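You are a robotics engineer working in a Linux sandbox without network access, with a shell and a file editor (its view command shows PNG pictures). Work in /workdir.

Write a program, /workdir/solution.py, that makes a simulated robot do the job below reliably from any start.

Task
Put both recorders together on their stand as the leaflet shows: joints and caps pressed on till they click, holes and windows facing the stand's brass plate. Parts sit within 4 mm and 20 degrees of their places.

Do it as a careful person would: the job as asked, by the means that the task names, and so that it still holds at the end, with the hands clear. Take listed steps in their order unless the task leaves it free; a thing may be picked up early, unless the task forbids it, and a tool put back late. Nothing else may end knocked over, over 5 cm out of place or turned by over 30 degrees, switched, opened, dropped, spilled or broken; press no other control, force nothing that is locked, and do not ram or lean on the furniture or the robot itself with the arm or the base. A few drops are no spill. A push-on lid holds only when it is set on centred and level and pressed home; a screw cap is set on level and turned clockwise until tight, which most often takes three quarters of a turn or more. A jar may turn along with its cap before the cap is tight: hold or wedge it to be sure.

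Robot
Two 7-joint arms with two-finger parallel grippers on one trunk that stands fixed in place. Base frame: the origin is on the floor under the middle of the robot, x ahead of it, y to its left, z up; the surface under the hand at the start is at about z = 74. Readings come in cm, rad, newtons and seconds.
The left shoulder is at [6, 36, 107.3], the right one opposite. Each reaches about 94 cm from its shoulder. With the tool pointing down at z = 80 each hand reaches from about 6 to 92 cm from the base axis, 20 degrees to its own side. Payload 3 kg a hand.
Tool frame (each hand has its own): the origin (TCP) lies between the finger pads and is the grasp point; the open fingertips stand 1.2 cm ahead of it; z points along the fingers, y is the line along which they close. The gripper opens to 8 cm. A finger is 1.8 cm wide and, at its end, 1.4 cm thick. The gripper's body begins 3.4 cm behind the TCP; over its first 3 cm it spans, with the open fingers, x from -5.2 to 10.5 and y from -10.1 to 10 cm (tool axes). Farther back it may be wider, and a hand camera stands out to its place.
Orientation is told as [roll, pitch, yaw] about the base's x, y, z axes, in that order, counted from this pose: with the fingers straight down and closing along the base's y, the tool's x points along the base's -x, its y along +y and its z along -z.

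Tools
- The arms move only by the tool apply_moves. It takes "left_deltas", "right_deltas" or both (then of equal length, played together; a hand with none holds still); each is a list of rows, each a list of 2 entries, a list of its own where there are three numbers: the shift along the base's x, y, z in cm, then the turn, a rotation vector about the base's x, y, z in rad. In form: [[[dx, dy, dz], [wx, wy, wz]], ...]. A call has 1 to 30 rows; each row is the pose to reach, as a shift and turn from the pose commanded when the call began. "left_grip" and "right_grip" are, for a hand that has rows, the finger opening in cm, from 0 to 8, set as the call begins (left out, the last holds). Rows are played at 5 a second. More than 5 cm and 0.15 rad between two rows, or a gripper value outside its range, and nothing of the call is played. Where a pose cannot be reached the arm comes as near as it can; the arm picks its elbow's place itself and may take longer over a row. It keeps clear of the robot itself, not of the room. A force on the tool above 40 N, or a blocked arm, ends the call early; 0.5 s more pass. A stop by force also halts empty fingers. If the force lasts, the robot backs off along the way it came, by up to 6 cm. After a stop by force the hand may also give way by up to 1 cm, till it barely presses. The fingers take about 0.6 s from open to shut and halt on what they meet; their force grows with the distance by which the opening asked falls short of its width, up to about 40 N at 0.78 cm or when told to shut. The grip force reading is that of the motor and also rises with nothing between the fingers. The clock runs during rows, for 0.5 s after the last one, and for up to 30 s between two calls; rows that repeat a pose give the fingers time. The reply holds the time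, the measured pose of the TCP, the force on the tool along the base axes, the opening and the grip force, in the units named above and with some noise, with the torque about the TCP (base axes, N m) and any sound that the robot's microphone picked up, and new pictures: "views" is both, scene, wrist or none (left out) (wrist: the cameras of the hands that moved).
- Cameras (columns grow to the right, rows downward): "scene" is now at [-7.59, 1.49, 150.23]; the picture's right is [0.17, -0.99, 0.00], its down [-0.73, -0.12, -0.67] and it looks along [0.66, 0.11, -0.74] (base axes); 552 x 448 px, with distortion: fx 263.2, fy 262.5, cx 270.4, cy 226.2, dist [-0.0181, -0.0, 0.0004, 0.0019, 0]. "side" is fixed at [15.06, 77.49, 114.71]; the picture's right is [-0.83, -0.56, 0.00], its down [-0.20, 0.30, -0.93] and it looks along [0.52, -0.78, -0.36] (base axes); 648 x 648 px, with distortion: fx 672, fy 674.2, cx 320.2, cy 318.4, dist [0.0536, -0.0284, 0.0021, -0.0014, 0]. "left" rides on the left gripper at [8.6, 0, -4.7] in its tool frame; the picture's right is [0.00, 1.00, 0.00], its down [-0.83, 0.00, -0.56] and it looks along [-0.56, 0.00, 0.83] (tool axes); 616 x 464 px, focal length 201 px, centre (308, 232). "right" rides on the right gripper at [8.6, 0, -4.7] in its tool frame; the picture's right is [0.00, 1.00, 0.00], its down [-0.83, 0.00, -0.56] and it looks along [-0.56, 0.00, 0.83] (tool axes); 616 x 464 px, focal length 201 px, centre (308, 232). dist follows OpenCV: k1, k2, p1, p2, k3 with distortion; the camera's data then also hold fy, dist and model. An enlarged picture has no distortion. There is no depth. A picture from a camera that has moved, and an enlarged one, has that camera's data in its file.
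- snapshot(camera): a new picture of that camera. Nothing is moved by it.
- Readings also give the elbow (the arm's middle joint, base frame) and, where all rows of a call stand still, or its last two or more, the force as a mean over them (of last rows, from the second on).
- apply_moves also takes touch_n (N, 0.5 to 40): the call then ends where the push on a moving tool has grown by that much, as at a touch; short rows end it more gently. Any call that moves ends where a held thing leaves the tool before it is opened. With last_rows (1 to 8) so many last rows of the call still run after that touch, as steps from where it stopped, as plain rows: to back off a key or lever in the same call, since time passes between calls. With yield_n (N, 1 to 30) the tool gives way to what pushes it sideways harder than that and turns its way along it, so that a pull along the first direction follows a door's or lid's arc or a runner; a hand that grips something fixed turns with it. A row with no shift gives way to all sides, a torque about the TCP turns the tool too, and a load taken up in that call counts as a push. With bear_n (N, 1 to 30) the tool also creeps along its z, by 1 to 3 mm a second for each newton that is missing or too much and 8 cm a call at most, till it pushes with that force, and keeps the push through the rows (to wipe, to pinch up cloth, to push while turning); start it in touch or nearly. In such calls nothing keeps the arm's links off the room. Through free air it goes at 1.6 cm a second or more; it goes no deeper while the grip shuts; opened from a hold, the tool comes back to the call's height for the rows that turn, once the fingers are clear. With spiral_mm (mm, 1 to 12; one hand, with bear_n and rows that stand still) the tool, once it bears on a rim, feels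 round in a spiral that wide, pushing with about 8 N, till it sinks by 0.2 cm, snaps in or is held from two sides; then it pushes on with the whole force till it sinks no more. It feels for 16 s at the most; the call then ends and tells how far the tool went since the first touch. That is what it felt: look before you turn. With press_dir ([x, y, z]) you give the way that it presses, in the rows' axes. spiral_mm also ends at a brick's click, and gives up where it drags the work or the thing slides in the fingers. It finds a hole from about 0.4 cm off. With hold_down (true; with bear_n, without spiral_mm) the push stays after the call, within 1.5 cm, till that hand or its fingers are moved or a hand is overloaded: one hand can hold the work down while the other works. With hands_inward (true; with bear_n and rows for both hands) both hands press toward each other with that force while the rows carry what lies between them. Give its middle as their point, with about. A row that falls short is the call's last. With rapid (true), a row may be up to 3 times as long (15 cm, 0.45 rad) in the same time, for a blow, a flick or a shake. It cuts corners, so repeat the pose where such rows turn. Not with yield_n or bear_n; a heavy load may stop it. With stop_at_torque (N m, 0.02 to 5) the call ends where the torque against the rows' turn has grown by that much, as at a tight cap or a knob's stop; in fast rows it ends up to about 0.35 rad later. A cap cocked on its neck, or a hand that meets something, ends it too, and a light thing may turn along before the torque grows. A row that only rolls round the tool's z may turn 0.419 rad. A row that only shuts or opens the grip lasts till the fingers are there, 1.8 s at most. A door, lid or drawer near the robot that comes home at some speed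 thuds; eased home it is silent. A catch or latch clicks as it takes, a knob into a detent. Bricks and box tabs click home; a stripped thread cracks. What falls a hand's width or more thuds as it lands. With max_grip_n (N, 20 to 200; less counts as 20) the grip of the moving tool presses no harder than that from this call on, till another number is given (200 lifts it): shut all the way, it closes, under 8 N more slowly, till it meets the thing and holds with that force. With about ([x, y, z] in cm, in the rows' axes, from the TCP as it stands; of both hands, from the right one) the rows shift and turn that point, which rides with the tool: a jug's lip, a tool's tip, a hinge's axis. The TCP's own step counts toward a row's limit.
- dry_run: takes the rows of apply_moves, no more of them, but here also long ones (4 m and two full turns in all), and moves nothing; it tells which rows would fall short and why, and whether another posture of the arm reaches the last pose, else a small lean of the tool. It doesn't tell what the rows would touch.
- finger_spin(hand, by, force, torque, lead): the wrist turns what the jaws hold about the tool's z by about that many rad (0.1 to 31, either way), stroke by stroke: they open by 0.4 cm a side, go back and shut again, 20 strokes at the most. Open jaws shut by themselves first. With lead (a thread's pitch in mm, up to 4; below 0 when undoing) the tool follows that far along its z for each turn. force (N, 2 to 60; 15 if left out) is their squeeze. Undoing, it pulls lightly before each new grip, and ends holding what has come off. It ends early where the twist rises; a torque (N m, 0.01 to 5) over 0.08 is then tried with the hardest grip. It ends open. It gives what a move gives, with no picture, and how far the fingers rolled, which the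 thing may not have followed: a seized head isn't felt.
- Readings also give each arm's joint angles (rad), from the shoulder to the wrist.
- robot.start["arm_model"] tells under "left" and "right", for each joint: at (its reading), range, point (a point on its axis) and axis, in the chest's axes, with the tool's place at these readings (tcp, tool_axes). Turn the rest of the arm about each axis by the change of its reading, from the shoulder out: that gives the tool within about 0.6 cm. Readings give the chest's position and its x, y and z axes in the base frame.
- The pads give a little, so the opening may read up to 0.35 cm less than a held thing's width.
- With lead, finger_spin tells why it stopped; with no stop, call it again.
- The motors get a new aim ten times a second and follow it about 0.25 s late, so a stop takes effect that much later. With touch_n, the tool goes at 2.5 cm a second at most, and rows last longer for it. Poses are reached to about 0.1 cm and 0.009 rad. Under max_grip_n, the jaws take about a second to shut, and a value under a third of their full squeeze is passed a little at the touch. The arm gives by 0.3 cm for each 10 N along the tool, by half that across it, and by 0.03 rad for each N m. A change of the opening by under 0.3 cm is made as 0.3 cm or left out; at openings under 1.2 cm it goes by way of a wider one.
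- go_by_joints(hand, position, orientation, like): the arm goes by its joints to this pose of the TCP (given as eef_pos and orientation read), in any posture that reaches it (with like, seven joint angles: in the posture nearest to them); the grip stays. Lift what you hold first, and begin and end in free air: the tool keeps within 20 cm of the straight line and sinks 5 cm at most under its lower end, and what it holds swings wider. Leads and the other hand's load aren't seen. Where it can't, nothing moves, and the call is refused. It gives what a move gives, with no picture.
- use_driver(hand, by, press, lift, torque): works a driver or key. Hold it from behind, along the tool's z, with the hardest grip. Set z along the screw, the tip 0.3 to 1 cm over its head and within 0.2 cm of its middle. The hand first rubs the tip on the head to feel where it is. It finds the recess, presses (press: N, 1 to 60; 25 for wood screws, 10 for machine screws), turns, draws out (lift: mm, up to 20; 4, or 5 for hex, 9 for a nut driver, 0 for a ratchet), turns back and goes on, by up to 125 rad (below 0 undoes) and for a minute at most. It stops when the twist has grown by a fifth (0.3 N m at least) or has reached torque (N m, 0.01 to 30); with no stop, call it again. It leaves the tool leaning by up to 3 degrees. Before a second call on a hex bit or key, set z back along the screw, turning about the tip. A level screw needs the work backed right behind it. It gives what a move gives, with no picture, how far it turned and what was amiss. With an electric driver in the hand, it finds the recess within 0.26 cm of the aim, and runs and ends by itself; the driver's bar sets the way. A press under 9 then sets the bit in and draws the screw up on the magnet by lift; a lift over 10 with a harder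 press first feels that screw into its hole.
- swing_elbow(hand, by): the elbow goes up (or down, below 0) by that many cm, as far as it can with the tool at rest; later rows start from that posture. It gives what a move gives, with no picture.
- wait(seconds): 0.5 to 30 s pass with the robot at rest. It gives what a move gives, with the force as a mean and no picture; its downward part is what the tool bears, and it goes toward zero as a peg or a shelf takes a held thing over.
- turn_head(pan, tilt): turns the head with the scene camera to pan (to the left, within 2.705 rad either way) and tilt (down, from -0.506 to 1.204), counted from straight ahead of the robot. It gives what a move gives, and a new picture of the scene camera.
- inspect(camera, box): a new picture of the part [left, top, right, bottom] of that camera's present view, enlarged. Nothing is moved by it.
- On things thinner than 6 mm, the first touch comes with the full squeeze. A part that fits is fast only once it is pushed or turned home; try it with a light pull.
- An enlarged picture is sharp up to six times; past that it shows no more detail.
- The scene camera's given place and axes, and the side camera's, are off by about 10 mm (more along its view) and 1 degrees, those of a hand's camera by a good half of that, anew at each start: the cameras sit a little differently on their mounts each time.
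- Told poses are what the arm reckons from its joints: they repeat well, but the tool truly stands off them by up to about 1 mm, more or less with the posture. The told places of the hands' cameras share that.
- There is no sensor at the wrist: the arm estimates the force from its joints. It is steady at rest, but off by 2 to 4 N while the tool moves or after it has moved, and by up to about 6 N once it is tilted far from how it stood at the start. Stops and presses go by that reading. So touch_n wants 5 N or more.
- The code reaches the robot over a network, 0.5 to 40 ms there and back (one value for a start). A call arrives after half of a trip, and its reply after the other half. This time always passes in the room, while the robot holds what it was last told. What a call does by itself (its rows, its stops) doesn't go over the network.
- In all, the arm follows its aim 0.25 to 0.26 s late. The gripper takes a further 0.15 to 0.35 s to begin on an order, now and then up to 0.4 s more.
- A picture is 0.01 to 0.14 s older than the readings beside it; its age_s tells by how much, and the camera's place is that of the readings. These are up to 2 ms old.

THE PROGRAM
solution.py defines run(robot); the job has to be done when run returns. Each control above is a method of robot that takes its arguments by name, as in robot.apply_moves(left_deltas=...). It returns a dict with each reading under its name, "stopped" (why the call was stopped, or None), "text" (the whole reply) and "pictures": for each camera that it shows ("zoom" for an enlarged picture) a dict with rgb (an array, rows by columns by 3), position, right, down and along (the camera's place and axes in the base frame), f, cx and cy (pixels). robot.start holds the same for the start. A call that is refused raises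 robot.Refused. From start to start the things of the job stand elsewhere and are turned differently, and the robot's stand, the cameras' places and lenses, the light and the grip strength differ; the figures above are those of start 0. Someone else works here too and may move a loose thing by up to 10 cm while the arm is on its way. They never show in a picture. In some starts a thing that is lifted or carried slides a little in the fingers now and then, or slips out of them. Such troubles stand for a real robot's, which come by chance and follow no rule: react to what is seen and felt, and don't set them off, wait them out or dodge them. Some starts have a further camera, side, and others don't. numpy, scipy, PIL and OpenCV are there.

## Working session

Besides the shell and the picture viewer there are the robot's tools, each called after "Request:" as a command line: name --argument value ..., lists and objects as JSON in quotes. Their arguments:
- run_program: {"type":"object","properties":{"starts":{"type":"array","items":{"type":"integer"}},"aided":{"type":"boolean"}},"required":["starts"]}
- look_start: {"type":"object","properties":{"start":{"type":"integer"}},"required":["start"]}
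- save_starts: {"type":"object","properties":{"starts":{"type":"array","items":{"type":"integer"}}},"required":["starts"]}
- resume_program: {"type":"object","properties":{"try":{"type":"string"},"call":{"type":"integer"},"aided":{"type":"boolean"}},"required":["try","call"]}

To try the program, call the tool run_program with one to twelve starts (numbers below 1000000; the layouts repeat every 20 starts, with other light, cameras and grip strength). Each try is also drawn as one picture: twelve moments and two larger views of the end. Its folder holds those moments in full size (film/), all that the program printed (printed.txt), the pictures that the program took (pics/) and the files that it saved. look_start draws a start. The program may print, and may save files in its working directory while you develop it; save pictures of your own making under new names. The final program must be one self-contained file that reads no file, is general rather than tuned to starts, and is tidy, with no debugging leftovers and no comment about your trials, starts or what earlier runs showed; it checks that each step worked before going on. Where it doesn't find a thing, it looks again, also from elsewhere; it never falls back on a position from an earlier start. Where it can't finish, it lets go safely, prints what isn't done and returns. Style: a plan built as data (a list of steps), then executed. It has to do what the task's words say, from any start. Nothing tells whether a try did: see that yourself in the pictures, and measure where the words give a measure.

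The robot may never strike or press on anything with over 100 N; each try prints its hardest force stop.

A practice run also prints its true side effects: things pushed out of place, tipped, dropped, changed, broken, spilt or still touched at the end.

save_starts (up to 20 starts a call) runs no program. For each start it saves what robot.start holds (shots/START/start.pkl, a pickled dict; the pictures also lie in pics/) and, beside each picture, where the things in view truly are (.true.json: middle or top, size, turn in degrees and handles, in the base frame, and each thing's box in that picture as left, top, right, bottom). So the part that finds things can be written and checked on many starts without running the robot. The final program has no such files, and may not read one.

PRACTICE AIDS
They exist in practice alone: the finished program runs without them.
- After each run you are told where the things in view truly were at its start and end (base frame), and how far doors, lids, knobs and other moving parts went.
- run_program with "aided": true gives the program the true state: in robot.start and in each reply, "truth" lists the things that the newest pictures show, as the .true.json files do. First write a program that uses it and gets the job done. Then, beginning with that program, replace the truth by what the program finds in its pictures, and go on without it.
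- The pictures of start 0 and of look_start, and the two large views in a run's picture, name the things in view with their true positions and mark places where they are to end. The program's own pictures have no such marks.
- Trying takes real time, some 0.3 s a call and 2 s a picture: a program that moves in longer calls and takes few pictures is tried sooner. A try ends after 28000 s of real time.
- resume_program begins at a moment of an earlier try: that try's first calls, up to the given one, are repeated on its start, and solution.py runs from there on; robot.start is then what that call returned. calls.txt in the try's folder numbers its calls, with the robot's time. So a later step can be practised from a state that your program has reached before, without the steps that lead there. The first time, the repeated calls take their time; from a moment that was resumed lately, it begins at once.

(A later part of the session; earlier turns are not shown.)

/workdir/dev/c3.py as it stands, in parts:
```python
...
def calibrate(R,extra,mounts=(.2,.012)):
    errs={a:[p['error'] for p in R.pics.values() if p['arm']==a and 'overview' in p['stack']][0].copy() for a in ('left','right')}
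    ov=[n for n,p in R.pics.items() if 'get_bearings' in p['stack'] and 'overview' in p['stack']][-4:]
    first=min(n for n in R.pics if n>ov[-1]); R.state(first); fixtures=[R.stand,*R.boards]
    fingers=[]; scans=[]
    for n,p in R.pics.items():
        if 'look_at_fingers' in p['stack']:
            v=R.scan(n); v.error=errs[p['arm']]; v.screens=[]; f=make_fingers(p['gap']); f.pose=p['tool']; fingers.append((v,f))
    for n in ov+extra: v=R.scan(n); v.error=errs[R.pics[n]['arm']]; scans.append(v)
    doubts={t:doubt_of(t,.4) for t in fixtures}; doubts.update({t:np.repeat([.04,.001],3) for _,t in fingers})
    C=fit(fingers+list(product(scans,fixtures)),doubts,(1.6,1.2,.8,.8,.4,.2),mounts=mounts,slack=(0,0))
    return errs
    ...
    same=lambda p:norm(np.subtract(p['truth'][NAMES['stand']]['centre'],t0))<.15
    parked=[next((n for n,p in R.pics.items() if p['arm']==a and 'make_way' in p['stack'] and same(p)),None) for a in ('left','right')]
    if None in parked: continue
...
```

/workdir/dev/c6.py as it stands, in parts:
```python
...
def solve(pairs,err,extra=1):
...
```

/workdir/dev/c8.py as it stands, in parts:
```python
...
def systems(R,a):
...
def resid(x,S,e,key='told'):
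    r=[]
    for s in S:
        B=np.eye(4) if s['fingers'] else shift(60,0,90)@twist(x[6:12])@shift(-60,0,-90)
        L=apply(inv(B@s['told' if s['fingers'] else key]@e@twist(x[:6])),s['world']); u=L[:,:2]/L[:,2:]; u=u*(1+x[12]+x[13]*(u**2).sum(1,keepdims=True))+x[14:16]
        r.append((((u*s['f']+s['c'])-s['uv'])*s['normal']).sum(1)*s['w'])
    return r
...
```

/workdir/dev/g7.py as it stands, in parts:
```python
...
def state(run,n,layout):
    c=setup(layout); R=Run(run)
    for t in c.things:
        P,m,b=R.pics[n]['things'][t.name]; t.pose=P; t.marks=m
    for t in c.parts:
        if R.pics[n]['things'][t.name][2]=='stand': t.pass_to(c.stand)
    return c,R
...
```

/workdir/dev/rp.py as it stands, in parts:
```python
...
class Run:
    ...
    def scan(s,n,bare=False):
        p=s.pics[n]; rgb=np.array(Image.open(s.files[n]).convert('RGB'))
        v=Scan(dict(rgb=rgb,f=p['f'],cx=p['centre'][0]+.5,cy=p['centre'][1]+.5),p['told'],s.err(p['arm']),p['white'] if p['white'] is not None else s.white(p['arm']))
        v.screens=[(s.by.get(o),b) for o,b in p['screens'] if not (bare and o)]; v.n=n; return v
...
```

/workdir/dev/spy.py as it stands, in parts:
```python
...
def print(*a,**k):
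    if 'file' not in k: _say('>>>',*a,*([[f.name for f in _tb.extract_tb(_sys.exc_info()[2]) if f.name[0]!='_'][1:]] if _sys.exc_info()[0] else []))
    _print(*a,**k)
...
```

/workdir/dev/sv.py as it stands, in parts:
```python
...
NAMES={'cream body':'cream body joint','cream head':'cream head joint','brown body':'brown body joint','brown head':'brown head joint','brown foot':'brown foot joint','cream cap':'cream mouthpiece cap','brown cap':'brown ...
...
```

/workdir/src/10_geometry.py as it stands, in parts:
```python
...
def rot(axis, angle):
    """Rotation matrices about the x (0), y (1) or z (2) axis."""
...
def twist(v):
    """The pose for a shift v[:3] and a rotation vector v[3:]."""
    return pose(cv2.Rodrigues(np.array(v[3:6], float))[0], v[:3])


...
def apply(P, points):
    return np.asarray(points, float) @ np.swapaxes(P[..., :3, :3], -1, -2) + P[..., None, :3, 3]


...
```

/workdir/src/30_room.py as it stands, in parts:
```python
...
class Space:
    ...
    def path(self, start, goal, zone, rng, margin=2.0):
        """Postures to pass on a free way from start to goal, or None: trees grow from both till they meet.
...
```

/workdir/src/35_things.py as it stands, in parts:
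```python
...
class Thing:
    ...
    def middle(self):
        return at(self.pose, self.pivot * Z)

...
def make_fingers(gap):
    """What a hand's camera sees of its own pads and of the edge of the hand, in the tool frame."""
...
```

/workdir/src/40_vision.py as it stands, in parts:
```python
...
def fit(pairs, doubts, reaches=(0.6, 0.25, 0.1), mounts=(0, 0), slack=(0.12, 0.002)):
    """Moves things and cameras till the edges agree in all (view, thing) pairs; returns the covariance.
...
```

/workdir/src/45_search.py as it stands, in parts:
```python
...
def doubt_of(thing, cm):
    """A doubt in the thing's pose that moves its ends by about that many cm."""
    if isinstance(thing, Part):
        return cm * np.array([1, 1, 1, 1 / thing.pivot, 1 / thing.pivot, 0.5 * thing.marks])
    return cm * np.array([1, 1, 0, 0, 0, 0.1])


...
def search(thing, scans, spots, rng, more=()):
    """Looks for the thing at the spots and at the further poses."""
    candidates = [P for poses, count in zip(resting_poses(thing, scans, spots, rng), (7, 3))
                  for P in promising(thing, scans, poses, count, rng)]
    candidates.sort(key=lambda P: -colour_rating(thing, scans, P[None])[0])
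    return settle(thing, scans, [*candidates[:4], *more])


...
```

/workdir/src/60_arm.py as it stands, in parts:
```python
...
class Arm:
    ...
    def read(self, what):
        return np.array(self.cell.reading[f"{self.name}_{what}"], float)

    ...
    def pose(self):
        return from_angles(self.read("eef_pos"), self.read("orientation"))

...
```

```bash
cd /workdir/dev && cat > c9.py <<'EOF'
from c3 import *
import c8
def calibrate(R,extra,slack,fd):
    errs={a:[p['error'] for p in R.pics.values() if p['arm']==a and 'overview' in p['stack']][0].copy() for a in ('left','right')}
    ov=[n for n,p in R.pics.items() if 'get_bearings' in p['stack'] and 'overview' in p['stack']][-4:]
    first=min(n for n in R.pics if n>ov[-1]); R.state(first); fixtures=[R.stand,*R.boards]
    fingers=[]; scans=[]
    for n,p in R.pics.items():
        if 'look_at_fingers' in p['stack']:
            v=R.scan(n); v.error=errs[p['arm']]; v.screens=[]; f=make_fingers(p['gap']); f.pose=p['tool']; fingers.append((v,f))
    for n in ov+extra: v=R.scan(n); v.error=errs[R.pics[n]['arm']]; scans.append(v)
    doubts={t:doubt_of(t,.4) for t in fixtures}; doubts.update({t:np.repeat(fd,3) for _,t in fingers})
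    fit(fingers+list(product(scans,fixtures)),doubts,(1.6,1.2,.8,.8,.4,.2),mounts=(.2,.012),slack=slack)
    return errs,norm(R.stand.middle[:2]-R.pics[first]['truth'][NAMES['stand']]['centre'][:2]),min(t.support for t in fixtures)
allr=[]
for r in sys.argv[1:]:
    R=Run(r); t0=R.pics[max(n for n,p in R.pics.items() if 'get_bearings' in p['stack'])]['truth'][NAMES['stand']]['centre']
    same=lambda p:norm(np.subtract(p['truth'][NAMES['stand']]['centre'],t0))<.15
    parked=[next((n for n,p in R.pics.items() if p['arm']==a and 'make_way' in p['stack'] and same(p)),None) for a in ('left','right')]
    if None in parked: continue
    V=[calibrate(R,[],(0,0),[.04,.001]),calibrate(R,parked,(0,0),[.04,.001]),calibrate(R,parked,(.04,.002),[0,0]),calibrate(R,parked,(.05,.004),[0,0])]
    row=[]
    for a in ('left','right'):
        S=c8.systems(R,a); out=[]
        for errs,_,_ in V:
            res=c8.resid(np.zeros(16),S,errs[a]); out+=[np.sqrt(np.mean(np.concatenate([x for x,s in zip(res,S) if s['fingers']==f])**2)) for f in (False,True)]
        row.append(out)
    row=np.mean(row,0); allr.append(np.r_[row,[v[1] for v in V]])
    print(r[-3:],row[::2].round(2),row[1::2].round(2),np.round([v[1] for v in V],2),np.round([v[2] for v in V],2),flush=True)
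m=np.mean(allr,0); print(m[:8:2],m[1:8:2],m[8:])
EOF
export OMP_NUM_THREADS=1 OPENBLAS_NUM_THREADS=1; (python c9.py $(cd ../runs; ls -d 025_*) > /tmp/c1a.txt 2>&1 &) ; python c9.py $(cd ../runs; ls -d 026_*); sleep 10; tail -4 /tmp/c1a.txt
```

```text
212 [0.95 0.88 1.11 1.21] [0.85 1.43 0.74 0.88] [0.15 0.08 0.03 0.02] [0.89 0.91 0.91 0.91]
213 [2.66 2.08 2.2  2.29] [1.33 6.09 1.14 1.48] [0.13 0.11 0.11 0.1 ] [0.94 0.83 0.93 0.93]
214 [1.38 1.   1.33 1.4 ] [1.96 3.41 0.62 0.71] [0.08 0.07 0.06 0.08] [0.94 0.95 0.95 0.95]
215 [1.83 1.48 1.26 1.37] [2.18 3.81 0.76 0.93] [0.5  0.13 0.07 0.07] [0.85 0.91 0.91 0.91]
216 [1.16 1.01 1.21 1.32] [1.   3.05 1.1  1.24] [0.09 0.08 0.04 0.05] [0.93 0.96 0.95 0.95]
217 [1.2  1.04 1.33 1.39] [0.99 1.72 0.64 0.74] [0.1  0.09 0.16 0.17] [0.94 0.96 0.96 0.96]
218 [1.   0.66 1.26 1.4 ] [1.34 2.22 0.95 1.18] [0.09 0.06 0.11 0.11] [0.89 0.93 0.93 0.93]
219 [1.38 1.12 1.13 1.11] [1.56 2.74 0.87 0.97] [0.12 0.02 0.05 0.04] [0.94 0.96 0.96 0.96]
227 [1.15 0.71 1.39 1.48] [0.77 4.4  0.89 1.04] [0.07 0.05 0.09 0.09] [0.94 0.96 0.96 0.96]
230 [1.71 1.36 1.76 1.91] [1.56 2.13 0.97 1.3 ] [0.1  0.09 0.07 0.08] [0.91 0.93 0.93 0.92]
232 [1.25 1.07 1.31 1.4 ] [0.94 3.22 0.72 0.83] [0.15 0.09 0.05 0.06] [0.88 0.9  0.89 0.89]
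235 [1.73 1.7  2.   2.17] [1.4  2.   0.79 1.12] [0.11 0.11 0.04 0.04] [0.87 0.92 0.9  0.9 ]
[1.449 1.176 1.44  1.539] [1.324 3.019 0.849 1.034] [0.141 0.081 0.073 0.074]
209 [1.47 0.94 1.34 1.38] [2.86 3.04 1.29 1.47] [0.12 0.07 0.06 0.06] [0.93 0.95 0.94 0.93]
210 [1.74 0.83 0.98 1.  ] [1.75 3.68 0.97 1.15] [0.18 0.09 0.09 0.09] [0.92 0.93 0.94 0.94]
211 [1.17 0.95 1.04 1.14] [0.82 2.85 0.77 1.03] [0.1  0.05 0.13 0.12] [0.94 0.95 0.95 0.95]
[1.409 0.985 1.287 1.394] [1.491 3.199 1.012 1.221] [0.116 0.073 0.089 0.087]
```

```bash
cd /workdir/dev && cat > c10.py <<'EOF'
"""systematic errors over all runs; per-view slack is marginalised"""
from c8 import *
def lin(s,e):
    def r(x):
        W=s['world']
        if s['fingers']:
            L=apply(inv(s['tool']),W); L[:,1]+=np.sign(L[:,1])*x[21]*(abs(L[:,2])<2); W=apply(s['tool']@twist(x[15:21]),L)
        else: c=W.mean(0); W=apply(pose(rot(2,x[14]),[x[12],x[13],x[22]]),W-c)+c
        A=s['tool']@twist(x[6:12]*(not s['fingers']))@inv(s['tool'])
        L=apply(inv(A@s['told']@e@twist(x[:6])),W); u=L[:,:2]/L[:,2:]; u=u*(1+x[23]+x[24]*(u**2).sum(1,keepdims=True))
        return (((u*s['f']+s['c'])-s['uv'])*s['normal']).sum(1)*s['w']
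    r0=r(np.zeros(25)); return r0,np.array([(r(1e-4*v)-r0)/1e-4 for v in np.eye(25)]).T
runs=[Run(os.path.basename(d)) for d in sorted(glob.glob('/workdir/runs/02[56]_*'))]
D=[[[(s['fingers'],*lin(s,R.err(a))) for s in systems(R,a)] for a in ('left','right')] for R in runs]
def go(sl,free,perf=0):
    gp=np.array([.3]*3+[.02]*3+[.2,.3,.02,.03])*np.isin(np.arange(10),free)+1e-7
    Hg=np.diag(gp**-2.); bg=np.zeros(10); ll=2*np.log(gp).sum()
    for run in D:
        pri=np.r_[([.6]*3+[.012]*3+[perf+1e-7])*2,.04,.04,.006]; n=len(pri); H=np.zeros((n+10,n+10)); H[:n,:n]=np.diag(pri**-2.); b=np.zeros(n+10); ll+=2*np.log(pri).sum()
        for k,arm in enumerate(run):
            for fin,r0,J in arm:
                Js=J[:,6:12]*np.repeat(sl,3); M=np.eye(6)+Js.T@Js; A=np.zeros((len(r0),n+11)); A[:,7*k:7*k+6]=J[:,:6]; A[:,7*k+6]=J[:,23]; A[:,14:17]=J[:,12:15]; A[:,n:n+10]=J[:,15:]; A[:,-1]=r0
                G=A.T@A-(A.T@Js)@np.linalg.solve(M,Js.T@A); H+=G[:-1,:-1]; b+=G[:-1,-1]; ll+=G[-1,-1]+np.linalg.slogdet(M)[1]
        K=inv(H[:n,:n]); Hg+=H[n:,n:]-H[n:,:n]@K@H[:n,n:]; bg+=b[n:]-H[n:,:n]@K@b[:n]; ll+=-b[:n]@K@b[:n]+np.linalg.slogdet(H[:n,:n])[1]
    x=-np.linalg.solve(Hg,bg); ll+=bg@x+np.linalg.slogdet(Hg)[1]
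    print(sl,perf,'-2ll %.0f'%ll,'fingers',x[:3].round(3),np.degrees(x[3:6]).round(2),'gap %.3f z %.3f f %.2f%% k %.2f%%'%(x[6],x[7],100*x[8],100*x[9]))
for sl in ((.03,.001),(.05,.001),(.07,.001),(.05,.0005),(.05,.002),(.03,.002),(.05,.003)): go(sl,range(10))
for free in ([],[7],[8],[0,1,2],[0,1,2,7],range(8),[7,8]): go((.05,.0015),free)
for pf in (.001,.002,.004): go((.05,.0015),range(10),pf)
EOF
python c10.py
```

```text
(0.03, 0.001) 0 -2ll 12499 fingers [0.05  0.01  0.017] [ 0.  -0.1  0. ] gap -0.019 z 0.013 f -0.12% k -0.18%
(0.05, 0.001) 0 -2ll 12101 fingers [0.053 0.011 0.006] [ 0.  -0.1  0. ] gap -0.019 z 0.013 f -0.11% k -0.18%
(0.07, 0.001) 0 -2ll 12007 fingers [ 0.053  0.012 -0.   ] [ 0.01 -0.1  -0.  ] gap -0.019 z 0.013 f -0.12% k -0.18%
(0.05, 0.0005) 0 -2ll 12282 fingers [0.059 0.009 0.001] [ 0.   -0.06  0.  ] gap -0.019 z 0.012 f -0.03% k -0.15%
(0.05, 0.002) 0 -2ll 12059 fingers [0.047 0.014 0.012] [ 0.01 -0.16 -0.  ] gap -0.019 z 0.014 f -0.23% k -0.23%
(0.03, 0.002) 0 -2ll 12229 fingers [0.044 0.015 0.022] [ 0.01 -0.18 -0.  ] gap -0.019 z 0.016 f -0.27% k -0.24%
(0.05, 0.003) 0 -2ll 12251 fingers [0.044 0.015 0.015] [ 0.01 -0.18 -0.01] gap -0.019 z 0.015 f -0.30% k -0.25%
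(0.05, 0.0015) 0 -2ll 12518 fingers [ 0.  0. -0.] [ 0.  0. -0.] gap -0.000 z -0.000 f -0.00% k -0.00%
(0.05, 0.0015) 0 -2ll 12526 fingers [ 0.  0. -0.] [ 0.  0. -0.] gap -0.000 z -0.002 f -0.00% k -0.00%
(0.05, 0.0015) 0 -2ll 12385 fingers [0. 0. 0.] [ 0.  0. -0.] gap -0.000 z 0.000 f -0.21% k -0.00%
(0.05, 0.0015) 0 -2ll 12452 fingers [ 0.051  0.014 -0.005] [ 0.  0. -0.] gap -0.000 z 0.000 f -0.00% k -0.00%
(0.05, 0.0015) 0 -2ll 12457 fingers [ 0.053  0.014 -0.011] [ 0.  0. -0.] gap -0.000 z 0.009 f -0.00% k -0.00%
(0.05, 0.0015) 0 -2ll 12153 fingers [ 0.074  0.017 -0.028] [ 0.01 -0.04 -0.  ] gap -0.017 z 0.009 f -0.00% k -0.00%
(0.05, 0.0015) 0 -2ll 12361 fingers [0. 0. 0.] [-0.  0. -0.] gap -0.000 z 0.029 f -0.26% k -0.00%
(0.05, 0.0015) 0.001 -2ll 12016 fingers [0.049 0.012 0.011] [ 0.01 -0.13 -0.  ] gap -0.019 z 0.013 f -0.18% k -0.21%
(0.05, 0.0015) 0.002 -2ll 12020 fingers [0.049 0.012 0.012] [ 0.01 -0.12 -0.  ] gap -0.020 z 0.012 f -0.18% k -0.22%
(0.05, 0.0015) 0.004 -2ll 12055 fingers [0.049 0.012 0.013] [ 0.01 -0.12 -0.  ] gap -0.020 z 0.012 f -0.18% k -0.22%
```

```bash
cd /workdir && cat > /tmp/s.py <<'EOF'
import glob,re,numpy as np
rows=[]
for f in sorted(glob.glob('runs/02[456]*/log.txt')):
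    L=open(f).read().split('\n')
    for i,l in enumerate(L):
        if ' measure: [' in l:
            out=[]
            for k in (i-2,i-1):
                t=np.array(re.findall(r'(\d+)/(\d+)',L[k].split('err')[0]),float); e=re.search(r'err \[([^\]]*)\]',L[k]); out+=[t[:,0].sum()/(t[:,1].sum()+2),np.array(e.group(1).split(),float)]
            rows.append((f[5:17],int(l[:4]),out[0],out[2],np.linalg.norm(out[1][:2]-out[3][:2]),'stand' in L[i-1],'misfit' in L[i+1]))
for post in (False,True):
    r=[x for x in rows if x[6]==post]; print(post,len(r),np.percentile([x[2] for x in r],[0,2,5,10,50]).round(2),np.percentile([x[3] for x in r],[0,2,5,10,50]).round(2),np.percentile([x[4] for x in r],[50,90,98,100]).round(2))
    for x in r:
        if x[3]<.8 or x[4]>.25: print('  ',x[0],x[1],'%.2f %.2f rel %.2f'%x[2:5],x[5])
EOF
python /tmp/s.py
```

```text
False 247 [0.75 0.88 0.91 0.93 0.97] [0.61 0.88 0.91 0.93 0.97] [0.06 0.11 0.17 0.77]
   026_start213 166 0.96 0.61 rel 0.77 True
True 222 [0.78 0.86 0.9  0.93 0.97] [0.75 0.85 0.87 0.89 0.96] [0.06 0.13 0.27 0.38]
   024_start112 400 0.96 0.97 rel 0.27 False
   025_start204 634 0.94 0.75 rel 0.01 False
   025_start206 138 0.95 0.98 rel 0.27 False
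   025_start209 392 0.97 0.95 rel 0.38 False
   026_start213 569 0.92 0.97 rel 0.36 False
   026_start214 301 0.96 0.75 rel 0.27 True
   026_start217 440 0.94 0.92 rel 0.35 False
   026_start232 401 0.96 0.94 rel 0.27 False
```

```bash
cd /workdir; wc -l src/*.py; cat src/00_head.py src/10_geometry.py src/35_things.py
```

```text
    21 src/00_head.py
   186 src/10_geometry.py
   134 src/20_shapes.py
   155 src/30_room.py
   188 src/35_things.py
   213 src/40_vision.py
   187 src/45_search.py
   228 src/60_arm.py
   203 src/70_cell.py
   207 src/75_grasps.py
   279 src/80_skills.py
    39 src/90_plan.py
  2040 total
"""Puts a sopranino and a descant recorder together on their stand, in the leaflet's order."""
from dataclasses import dataclass
from functools import cached_property
from itertools import islice, product

import cv2
import numpy as np
from numpy.linalg import inv, norm
from scipy.ndimage import gaussian_filter1d
from scipy.spatial.distance import cdist
from scipy.spatial.transform import Rotation


class Trouble(Exception):
    """Something did not go as it should."""


class NoWay(Trouble):
    """An arm cannot get to where it should go."""


# ---------------------------------------------------------------- geometry (cm, rad)

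X, Y, Z = np.eye(3)
TOOL_DOWN = np.diag([-1.0, 1.0, -1.0])


def unit(v):
    v = np.asarray(v, float)
    return v / (np.linalg.norm(v, axis=-1, keepdims=True) + 1e-12)


def wrap(angle):
    return (angle + np.pi) % (2 * np.pi) - np.pi


def rot(axis, angle):
    """Rotation matrices about the x (0), y (1) or z (2) axis."""
    angle = np.asarray(angle, float)
    m = np.zeros(angle.shape + (3, 3))
    i, j = (axis + 1) % 3, (axis + 2) % 3
    m[..., axis, axis] = 1
    m[..., i, i] = m[..., j, j] = np.cos(angle)
    m[..., j, i] = np.sin(angle)
    m[..., i, j] = -m[..., j, i]
    return m


def pose(R=np.eye(3), p=(0, 0, 0)):
    R, p = np.asarray(R, float), np.asarray(p, float)
    m = np.zeros(np.broadcast_shapes(R.shape[:-2], p.shape[:-1]) + (4, 4))
    m[..., :3, :3], m[..., :3, 3], m[..., 3, 3] = R, p, 1
    return m


def shift(x=0.0, y=0.0, z=0.0):
    return pose(p=(x, y, z))


def spin(angle):
    return pose(rot(2, angle))


def twist(v):
    """The pose for a shift v[:3] and a rotation vector v[3:]."""
    return pose(cv2.Rodrigues(np.array(v[3:6], float))[0], v[:3])


def moved(P, by):
    return pose(P[..., :3, :3], P[..., :3, 3] + by)


def frame(z, x, p=(0, 0, 0)):
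    """The pose at p with the given z axis and its x axis as near to x as can be."""
    z = unit(z)
    y = unit(np.cross(z, x))
    return pose(np.stack([np.cross(y, z), y, np.broadcast_to(z, y.shape)], -1), p)


def apply(P, points):
    return np.asarray(points, float) @ np.swapaxes(P[..., :3, :3], -1, -2) + P[..., None, :3, 3]


def at(P, point):
    return P[..., :3, :3] @ np.asarray(point, float) + P[..., :3, 3]


def rotvec(R):
    return Rotation.from_matrix(R).as_rotvec()


def from_angles(position, angles):
    return pose(rot(2, angles[2]) @ rot(1, angles[1]) @ rot(0, angles[0]) @ TOOL_DOWN, position)


def to_angles(P):
    m = P[:3, :3] @ TOOL_DOWN
    yaw, pitch = np.arctan2(m[1, 0], m[0, 0]), np.arctan2(-m[2, 0], np.hypot(m[0, 0], m[1, 0]))
    rest = rot(1, -pitch) @ rot(2, -yaw) @ m
    return [float(np.arctan2(rest[2, 1], rest[1, 1])), float(pitch), float(yaw)]


def between(A, B, t):
    """Poses on the straight way from A to B."""
    t = np.asarray(t, float)[..., None]
    turn = Rotation.from_rotvec(t * rotvec(B[:3, :3] @ A[:3, :3].T)).as_matrix()
    return pose(turn @ A[:3, :3], A[:3, 3] + t * (B[:3, 3] - A[:3, 3]))


def angle_between(a, b):
    return np.arccos(np.clip(np.sum(unit(a) * unit(b), -1), -1, 1))


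def cheapest_each(groups, costs, count=1):
    """The indices of the count lowest costs in each group."""
    order = np.lexsort((costs, groups))
    return order[np.arange(len(order)) - np.searchsorted(groups[order], groups[order]) < count]


# ---------------------------------------------------------------- arm kinematics

class Kinematics:
    """One arm: joints about z and y in turn, with the lengths taken from the arm model."""

    def __init__(self, model, chest):
        points = np.array(model["point"] + [model["tcp"]], float)
        axes = unit(model["axis"])
        for j, reading in enumerate(model["at"]):
            back = Rotation.from_rotvec(-reading * axes[j]).as_matrix()
            points[j + 1:] = (points[j + 1:] - points[j]) @ back.T + points[j]
            axes[j + 1:] = axes[j + 1:] @ back.T
        self.sense = np.sign(axes[0, 2])
        self.shoulder = points[0] + chest
        self.upper, self.fore, self.hand = ((points[b] - points[a]) * [1, 0, 1]
                                            for a, b in ((0, 3), (3, 4), (4, 7)))
        self.low, self.high = np.array(model["range"]).T

    def links(self, q):
        """Poses of the upper arm, the forearm, the wrist and the tool."""
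        q, s = np.asarray(q, float), self.sense
        upper = rot(2, s * q[..., 0]) @ rot(1, q[..., 1]) @ rot(2, s * q[..., 2])
        elbow = upper @ rot(1, q[..., 3])
        fore = elbow @ rot(2, s * q[..., 4])
        wrist = fore @ rot(1, q[..., 5])
        centre = self.shoulder + upper @ self.upper + elbow @ self.fore
        return (pose(upper, self.shoulder), pose(fore, centre), pose(wrist, centre),
                pose(wrist @ rot(2, s * q[..., 6]), centre + wrist @ self.hand))

    def tool(self, q):
        return self.links(q)[3]

    def room(self, q):
        """How far the postures are from the joints' stops and from the stretched elbow."""
        return np.minimum(np.minimum(q - self.low, self.high - q).min(-1), q[..., 3] - 0.45)

    def postures(self, P, steps=40, last=None):
        """All postures that reach the poses P, by steps of the last joint: (pose index, angles)."""
        P, s = P.reshape(-1, 4, 4), self.sense
        if last is None:
            last = np.linspace(self.low[6], self.high[6], steps + 2)[1:-1]
        index, q7 = np.repeat(np.arange(len(P)), len(last)), np.tile(last, len(P))
        wrist = P[index, :3, :3] @ rot(2, -s * q7)
        d = np.einsum("nji,nj->ni", wrist, self.shoulder - P[index, :3, 3] + wrist @ self.hand)
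        a, b = norm(self.upper), norm(self.fore)
        cosine = ((d * d).sum(1) - a * a - b * b) / (2 * a * b)
        q4 = (np.arccos(np.clip(cosine, -1, 1)) + np.arctan2(self.upper[0], self.upper[2])
              - np.arctan2(self.fore[0], self.fore[2]))
        v = -(rot(1, -q4) @ self.upper) - self.fore
        ratio = v[:, 2] / np.hypot(d[:, 0], d[:, 2])
        ok = (abs(cosine) < 1) & (abs(ratio) < 1)
        index, q7, wrist, d, q4, v, ratio = (w[ok] for w in (index, q7, wrist, d, q4, v, ratio))
        found = []
        for bend in (1, -1):
            q6 = wrap(bend * np.arccos(ratio) - np.arctan2(d[:, 0], d[:, 2]) - 1.3) + 1.3
            u = np.einsum("nij,nj->ni", rot(1, q6), d)
            q5 = wrap(np.arctan2(0, v[:, 0]) - np.arctan2(u[:, 1], u[:, 0]))
            R = wrist @ rot(1, -q6) @ rot(2, -q5) @ rot(1, -q4)
            for m in (1, -1):
                found.append(np.c_[s * np.arctan2(m * R[:, 1, 2], m * R[:, 0, 2]),
                                   m * np.arccos(np.clip(R[:, 2, 2], -1, 1)),
                                   s * np.arctan2(m * R[:, 2, 1], -m * R[:, 2, 0]), q4, s * q5, q6, q7])
        q = np.vstack(found)
        ok = self.room(q) > 0
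        return np.tile(index, 4)[ok], q[ok]

    def follow(self, q, P):
        """The postures near q that reach the poses P, and whether they do."""
        q = np.array(q, float).reshape(-1, 7)
        P = np.broadcast_to(P, (len(q), 4, 4))
        for _ in range(8):
            upper, fore, wrist, tool = self.links(q)
            error = np.c_[(P[:, :3, 3] - tool[:, :3, 3]) / 30,
                          rotvec(P[:, :3, :3] @ tool[:, :3, :3].swapaxes(1, 2))]
            if abs(error).max(initial=0) < 1e-4:
                break
            s = self.sense
            axes = np.stack([np.broadcast_to(s * Z, (len(q), 3)), rot(2, s * q[:, 0])[:, :, 1],
                             s * upper[:, :3, 2], upper[:, :3, 1], s * fore[:, :3, 2],
                             fore[:, :3, 1], s * tool[:, :3, 2]], 1)
            pivots = np.stack([upper[:, :3, 3]] * 3 + [at(upper, self.upper)]
                              + [wrist[:, :3, 3]] * 2 + [tool[:, :3, 3]], 1)
            J = np.concatenate([np.cross(axes, tool[:, None, :3, 3] - pivots) / 30, axes], 2)
            step = (J @ np.linalg.solve(J.swapaxes(1, 2) @ J + 1e-4 * np.eye(6), error[..., None]))[..., 0]
            q += step / np.maximum(1, abs(step).max(1, keepdims=True) / 0.4)
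        return q, abs(error).max(1) < 3e-3


# ---------------------------------------------------------------- the things of the job

TABLE = 74.0
STAND_TOP = 2.6
BRUSH = 0.25    # the fingertips may brush the table and the boards: as obstacles these count as that much lower


def held_by_ends(grasp):
    return abs(grasp[2, 1]) > 0.9


class Thing:
    """A thing in the room: its looks, the obstacles it makes, and its pose once it is found."""

    def __init__(self, name, shape, blocks=(), pivot=0.0):
        self.name, self.shape, self.blocks = name, shape, list(blocks)
        self.pivot = pivot      # height on its axis about which turns are told
        self.bearer = None      # the hand or the stand with which it moves
        self.local = None       # its pose on the bearer, or in the room if it has none
        self.marks = True       # whether its turn about its axis is known
        self.tally = np.zeros((2, 3))   # by kind, its edge points that the last fit bore out, and that were in sight

    @property
    def pose(self):
        return self.bearer.pose @ self.local if self.bearer else self.local

    @pose.setter
    def pose(self, P):
        self.local = inv(self.bearer.pose) @ P if self.bearer else P

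    def pass_to(self, bearer):
        self.bearer, self.pose = bearer, self.pose

    @property
    def support(self):
        return self.tally[0].sum() / (self.tally[1].sum() + 2)

    @property
    def middle(self):
        return at(self.pose, self.pivot * Z)

    def solids(self, P=None):
        P = self.pose if P is None else P
        return [] if P is None else [(P @ place, half, is_round) for place, half, is_round in self.blocks]


class Part(Thing):
    """A recorder part: z runs from its lower end up its axis, and its holes or window face along x."""

    def __init__(self, name, profile, sites, holes=(), window=None, beak=None):
        shape = Shape()
        shape.lathe(profile)
        if beak:                # above this height it is not round
            shape.cones = [cone for cone in shape.cones if cone[3] < beak]
            shape.creases = shape.creases[shape.creases[:, 2] < beak]
        self.profile = np.array(profile, float)[:, :2]
        self.length, self.radius = self.profile.max(0)
        self.cradled = self.length > 8      # the long parts lie between posts on the boards
        self.sites = sites      # heights at which the pads get a good hold
        for z, raised, rings in holes:
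            shape.hole(z, self.radius_at(z) + raised, rings)
        if window:
            height, half_width, low, high, inside, outside = window
            shape.patch((height, 0, (low + high) / 2), Y * half_width, Z * (high - low) / 2, inside, outside, mark=True)
        self.keyed = bool(holes or window)
        cuts = np.linspace(0, self.length, int(self.length / 4.6) + 2 + self.keyed)
        blocks = [drum(pose(), self.radius_at(np.linspace(a, b, 40)).max(), a, b) for a, b in zip(cuts, cuts[1:])]
        super().__init__(name, shape, blocks, self.length / 2)
        self.marks = False
        self.home = False       # whether it has been pressed home in its joint
        self.misses = []        # tool poses at which the fingers failed to take it

    @property
    def ends(self):
        return apply(self.pose, [0 * Z, self.length * Z])

    def radius_at(self, z):
        return np.interp(z, self.profile[:, 0] + np.arange(len(self.profile)) * 1e-6, self.profile[:, 1], 0, 0)

    def opening(self, grasp=np.eye(4)):
        """The fingers' gap for going round it."""
        return 0.8 + (self.length if held_by_ends(grasp) else 2 * self.radius)

    def width_at(self, grasp):
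        return self.length if held_by_ends(grasp) else 2 * self.radius_at(grasp[2, 3] + np.linspace(-0.7, 0.7, 15)).max()

    def balls(self):
        z = np.linspace(0.6, self.length - 0.6, int(self.length / 0.9) + 1)
        radii = self.radius_at(z[:, None] + np.linspace(-0.6, 0.6, 7)).max(1)
        return np.c_[np.zeros((len(z), 2)), z, radii]


def make_parts():
    B, C, K, H = BROWN, CREAM, BLACK, HOLLOW

    def ringed(radius, width=0.158):
        return [(radius, K, C), (radius + width, C, B)]

    return [
        Part("cream body",
             [(0, 0, H), (0, .4, K), (0, 1.22, K), (.22, 1.22, K), (1.0, .905, C), (2.62, .8, C), (3.23, .995, C),
              (4.02, .995, C), (4.44, .815, C), (15.69, .955, C), (15.69, .745, CORK), (16.9, .745, CORK),
              (16.9, 0, CORK)],
             sites=(7.3, 9.5, 11.9, 14.6),
             holes=[(3.62, 0, [(.246, K, C)])] + [(5.835 + 1.558 * k, 0, [(.293, K, C)]) for k in range(6)]),
        Part("cream head",
             [(0, 0, H), (0, .705, K), (0, 1.015, K), (.21, 1.157, K), (1.22, 1.157, K), (1.64, 1.024, C),
              (1.95, .98, C), (5.76, .93, K), (6.0, 1.096, K), (6.685, 1.096, K), (6.785, .894, K), (7.54, .874, K),
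              (8.9, .577, K), (8.9, 0, K)],
             sites=(0.8, 2.9, 3.78, 6.35), window=(.96, .422, 3.625, 5.544, K, C), beak=7.5),
        Part("cream cap",
             [(0, 0, H), (0, .936, C), (0, 1.132, C), (2.556, 1.086, C), (2.7, .927, C), (2.7, 0, C)],
             sites=(0.3, 1.35, 2.3)),
        Part("brown foot",
             [(0, 0, H), (0, .528, C), (0, 1.6, C), (.41, 1.6, C), (1.206, 1.144, B), (2.98, .947, B), (3.59, 1.068, B),
              (4.095, 1.349, B), (5.49, 1.349, C), (5.8, 1.204, C), (5.8, .907, H), (5.8, 0, H)],
             sites=(2.5, 4.8), holes=[(4.74, 0, ringed(.23, .122))]),
        Part("brown body",
             [(0, 0, CORK), (0, .793, CORK), (1.275, .793, B), (1.275, .976, B), (16.4, 1.177, B), (16.4, .977, CORK),
              (18, .977, CORK), (18, 0, CORK)],
             sites=(6.3, 8.4, 10.5, 12.5, 15.3),
             holes=[(z, .04, ringed(r)) for z, r in ((3.275, .185), (5.285, .26), (7.295, .211), (9.51, .286),
                                                     (11.53, .286), (13.55, .236))]),
        Part("brown head",
             [(0, 0, H), (0, 1.065, C), (0, 1.3, C), (.305, 1.556, C), (1.73, 1.556, C), (2.216, 1.343, B),
              (2.61, 1.242, B), (7.595, 1.196, C), (7.985, 1.484, C), (8.8, 1.484, C), (8.9, 1.229, C),
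              (10.02, 1.183, C), (11.7, .833, C), (11.7, 0, C)],
             sites=(1.05, 3.7, 5.15, 8.55), window=(1.272, .559, 4.79, 6.823, C, B), beak=10.0),
        Part("brown cap",
             [(0, 0, H), (0, 1.244, B), (0, 1.472, B), (3.36, 1.413, B), (3.5, 1.26, B), (3.5, 0, B)],
             sites=(0.5, 1.75, 2.8))]


PEGS = {"thin peg": (5.01, 0.795, 0.327), "thick peg": (-5.01, 0.795, 0.427)}   # x and y on the stand, radius
PEG_HEIGHT = 3.15


def make_stand(covered=()):
    """The stand's frame lies on the table, with the brass plate toward -y; covered pegs are left out."""
    shape = Shape()
    shape.slab(10.0, 4.485, 0.72, STAND_TOP + 0.03, 0.25, WOOD, WOOD)
    shape.patch((0, -3.215, STAND_TOP + 0.03), X * 3.02, Y * 0.713, BRASS, WOOD)
    blocks = [box(shift(z=STAND_TOP / 2), (20, 9, STAND_TOP))]
    for x, y, radius in (peg for name, peg in PEGS.items() if name not in covered):
        low, top = STAND_TOP + 0.03, STAND_TOP + PEG_HEIGHT
        shape.lathe([(low, 0, CORK), (low, radius, CORK), (top - 0.1, radius, CORK), (top, radius - 0.1, CORK),
                     (top, 0, CORK)], (x, y, 0))
        blocks.append(drum(shift(x, y), radius, low, top))
    return Thing("stand", shape, blocks, STAND_TOP)


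def make_board(name, cradles):
    """A parts board; cradles are (x, y, half the gap between the two posts, their height)."""
    shape = Shape()
    shape.slab(9.5, 11.0, 0, 0.6, 0, SLATE, CORK)
    posts = [box(shift(x + side * (gap + 0.2), y, height / 2), (0.4, 0.8, height))
             for x, y, gap, height in cradles for side in (1, -1)]
    return Thing(name, shape, [box(shift(z=0.3 - BRUSH), (19, 22, 0.6))] + posts)


def make_boards():
    return [make_board("sopranino board", [(5.96, -3.0, .87, 2.4), (5.96, 5.2, .96, 2.4),
                                           (-5.04, 1.8, 1.0, 2.4), (-5.04, 4.75, .97, 2.4)]),
            make_board("descant board", [(-4.53, -6.0, 1.04, 2.7), (-4.53, 4.9, 1.18, 2.7),
                                         (4.46, 1.8, 1.27, 2.7), (4.46, 5.5, 1.23, 2.7)])]


def make_fingers(gap):
    """What a hand's camera sees of its own pads and of the edge of the hand, in the tool frame."""
    shape = Shape()
    for side in (1, -1):
        def line(a, b, normal_a, normal_b, into, colour, count):
            ends = [np.array([x, side * (y + gap / 2), z]) for x, y, z in (a, b)]
            shape.line(*ends, normal_a, normal_b, into, BLACK, colour, count)

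        line((.875, .967, -.3), (.875, .965, .62), X, X, -side * Y, PALE, 8)
        line((.7, .802, -.678), (-.6, .802, -.678), -Z, -Z, -side * Y, PALE, 6)
        line((.875, .2, .922), (.875, .85, .922), X, Z, -Z, BLACK, 5)
        line((-.716, .2, -.678), (-.716, .75, -.678), -Z, -X, X, BLACK, 5)
        for colour, points in ((BLACK, product([.875], (.2, .5, .85), (-.45, .15, .75))),
                               (BLACK, product((-.5, .3), (.2, .7), [-.678])),
                               (PALE, product([.875], [1.17], (-.4, -.1, .2, .5))),
                               (PALE, product((-.3, .4), (1.05, 1.3), [-.8]))):
            shape.sample([(x, side * (y + gap / 2), z) for x, y, z in points], X, colour)
    shape.line((1.615, -3.5, -3.536), (1.615, 3.5, -3.536), X, Z, -Z, PALE, PALE, 16, weight=0.5)
    return Thing("fingers", shape)
```

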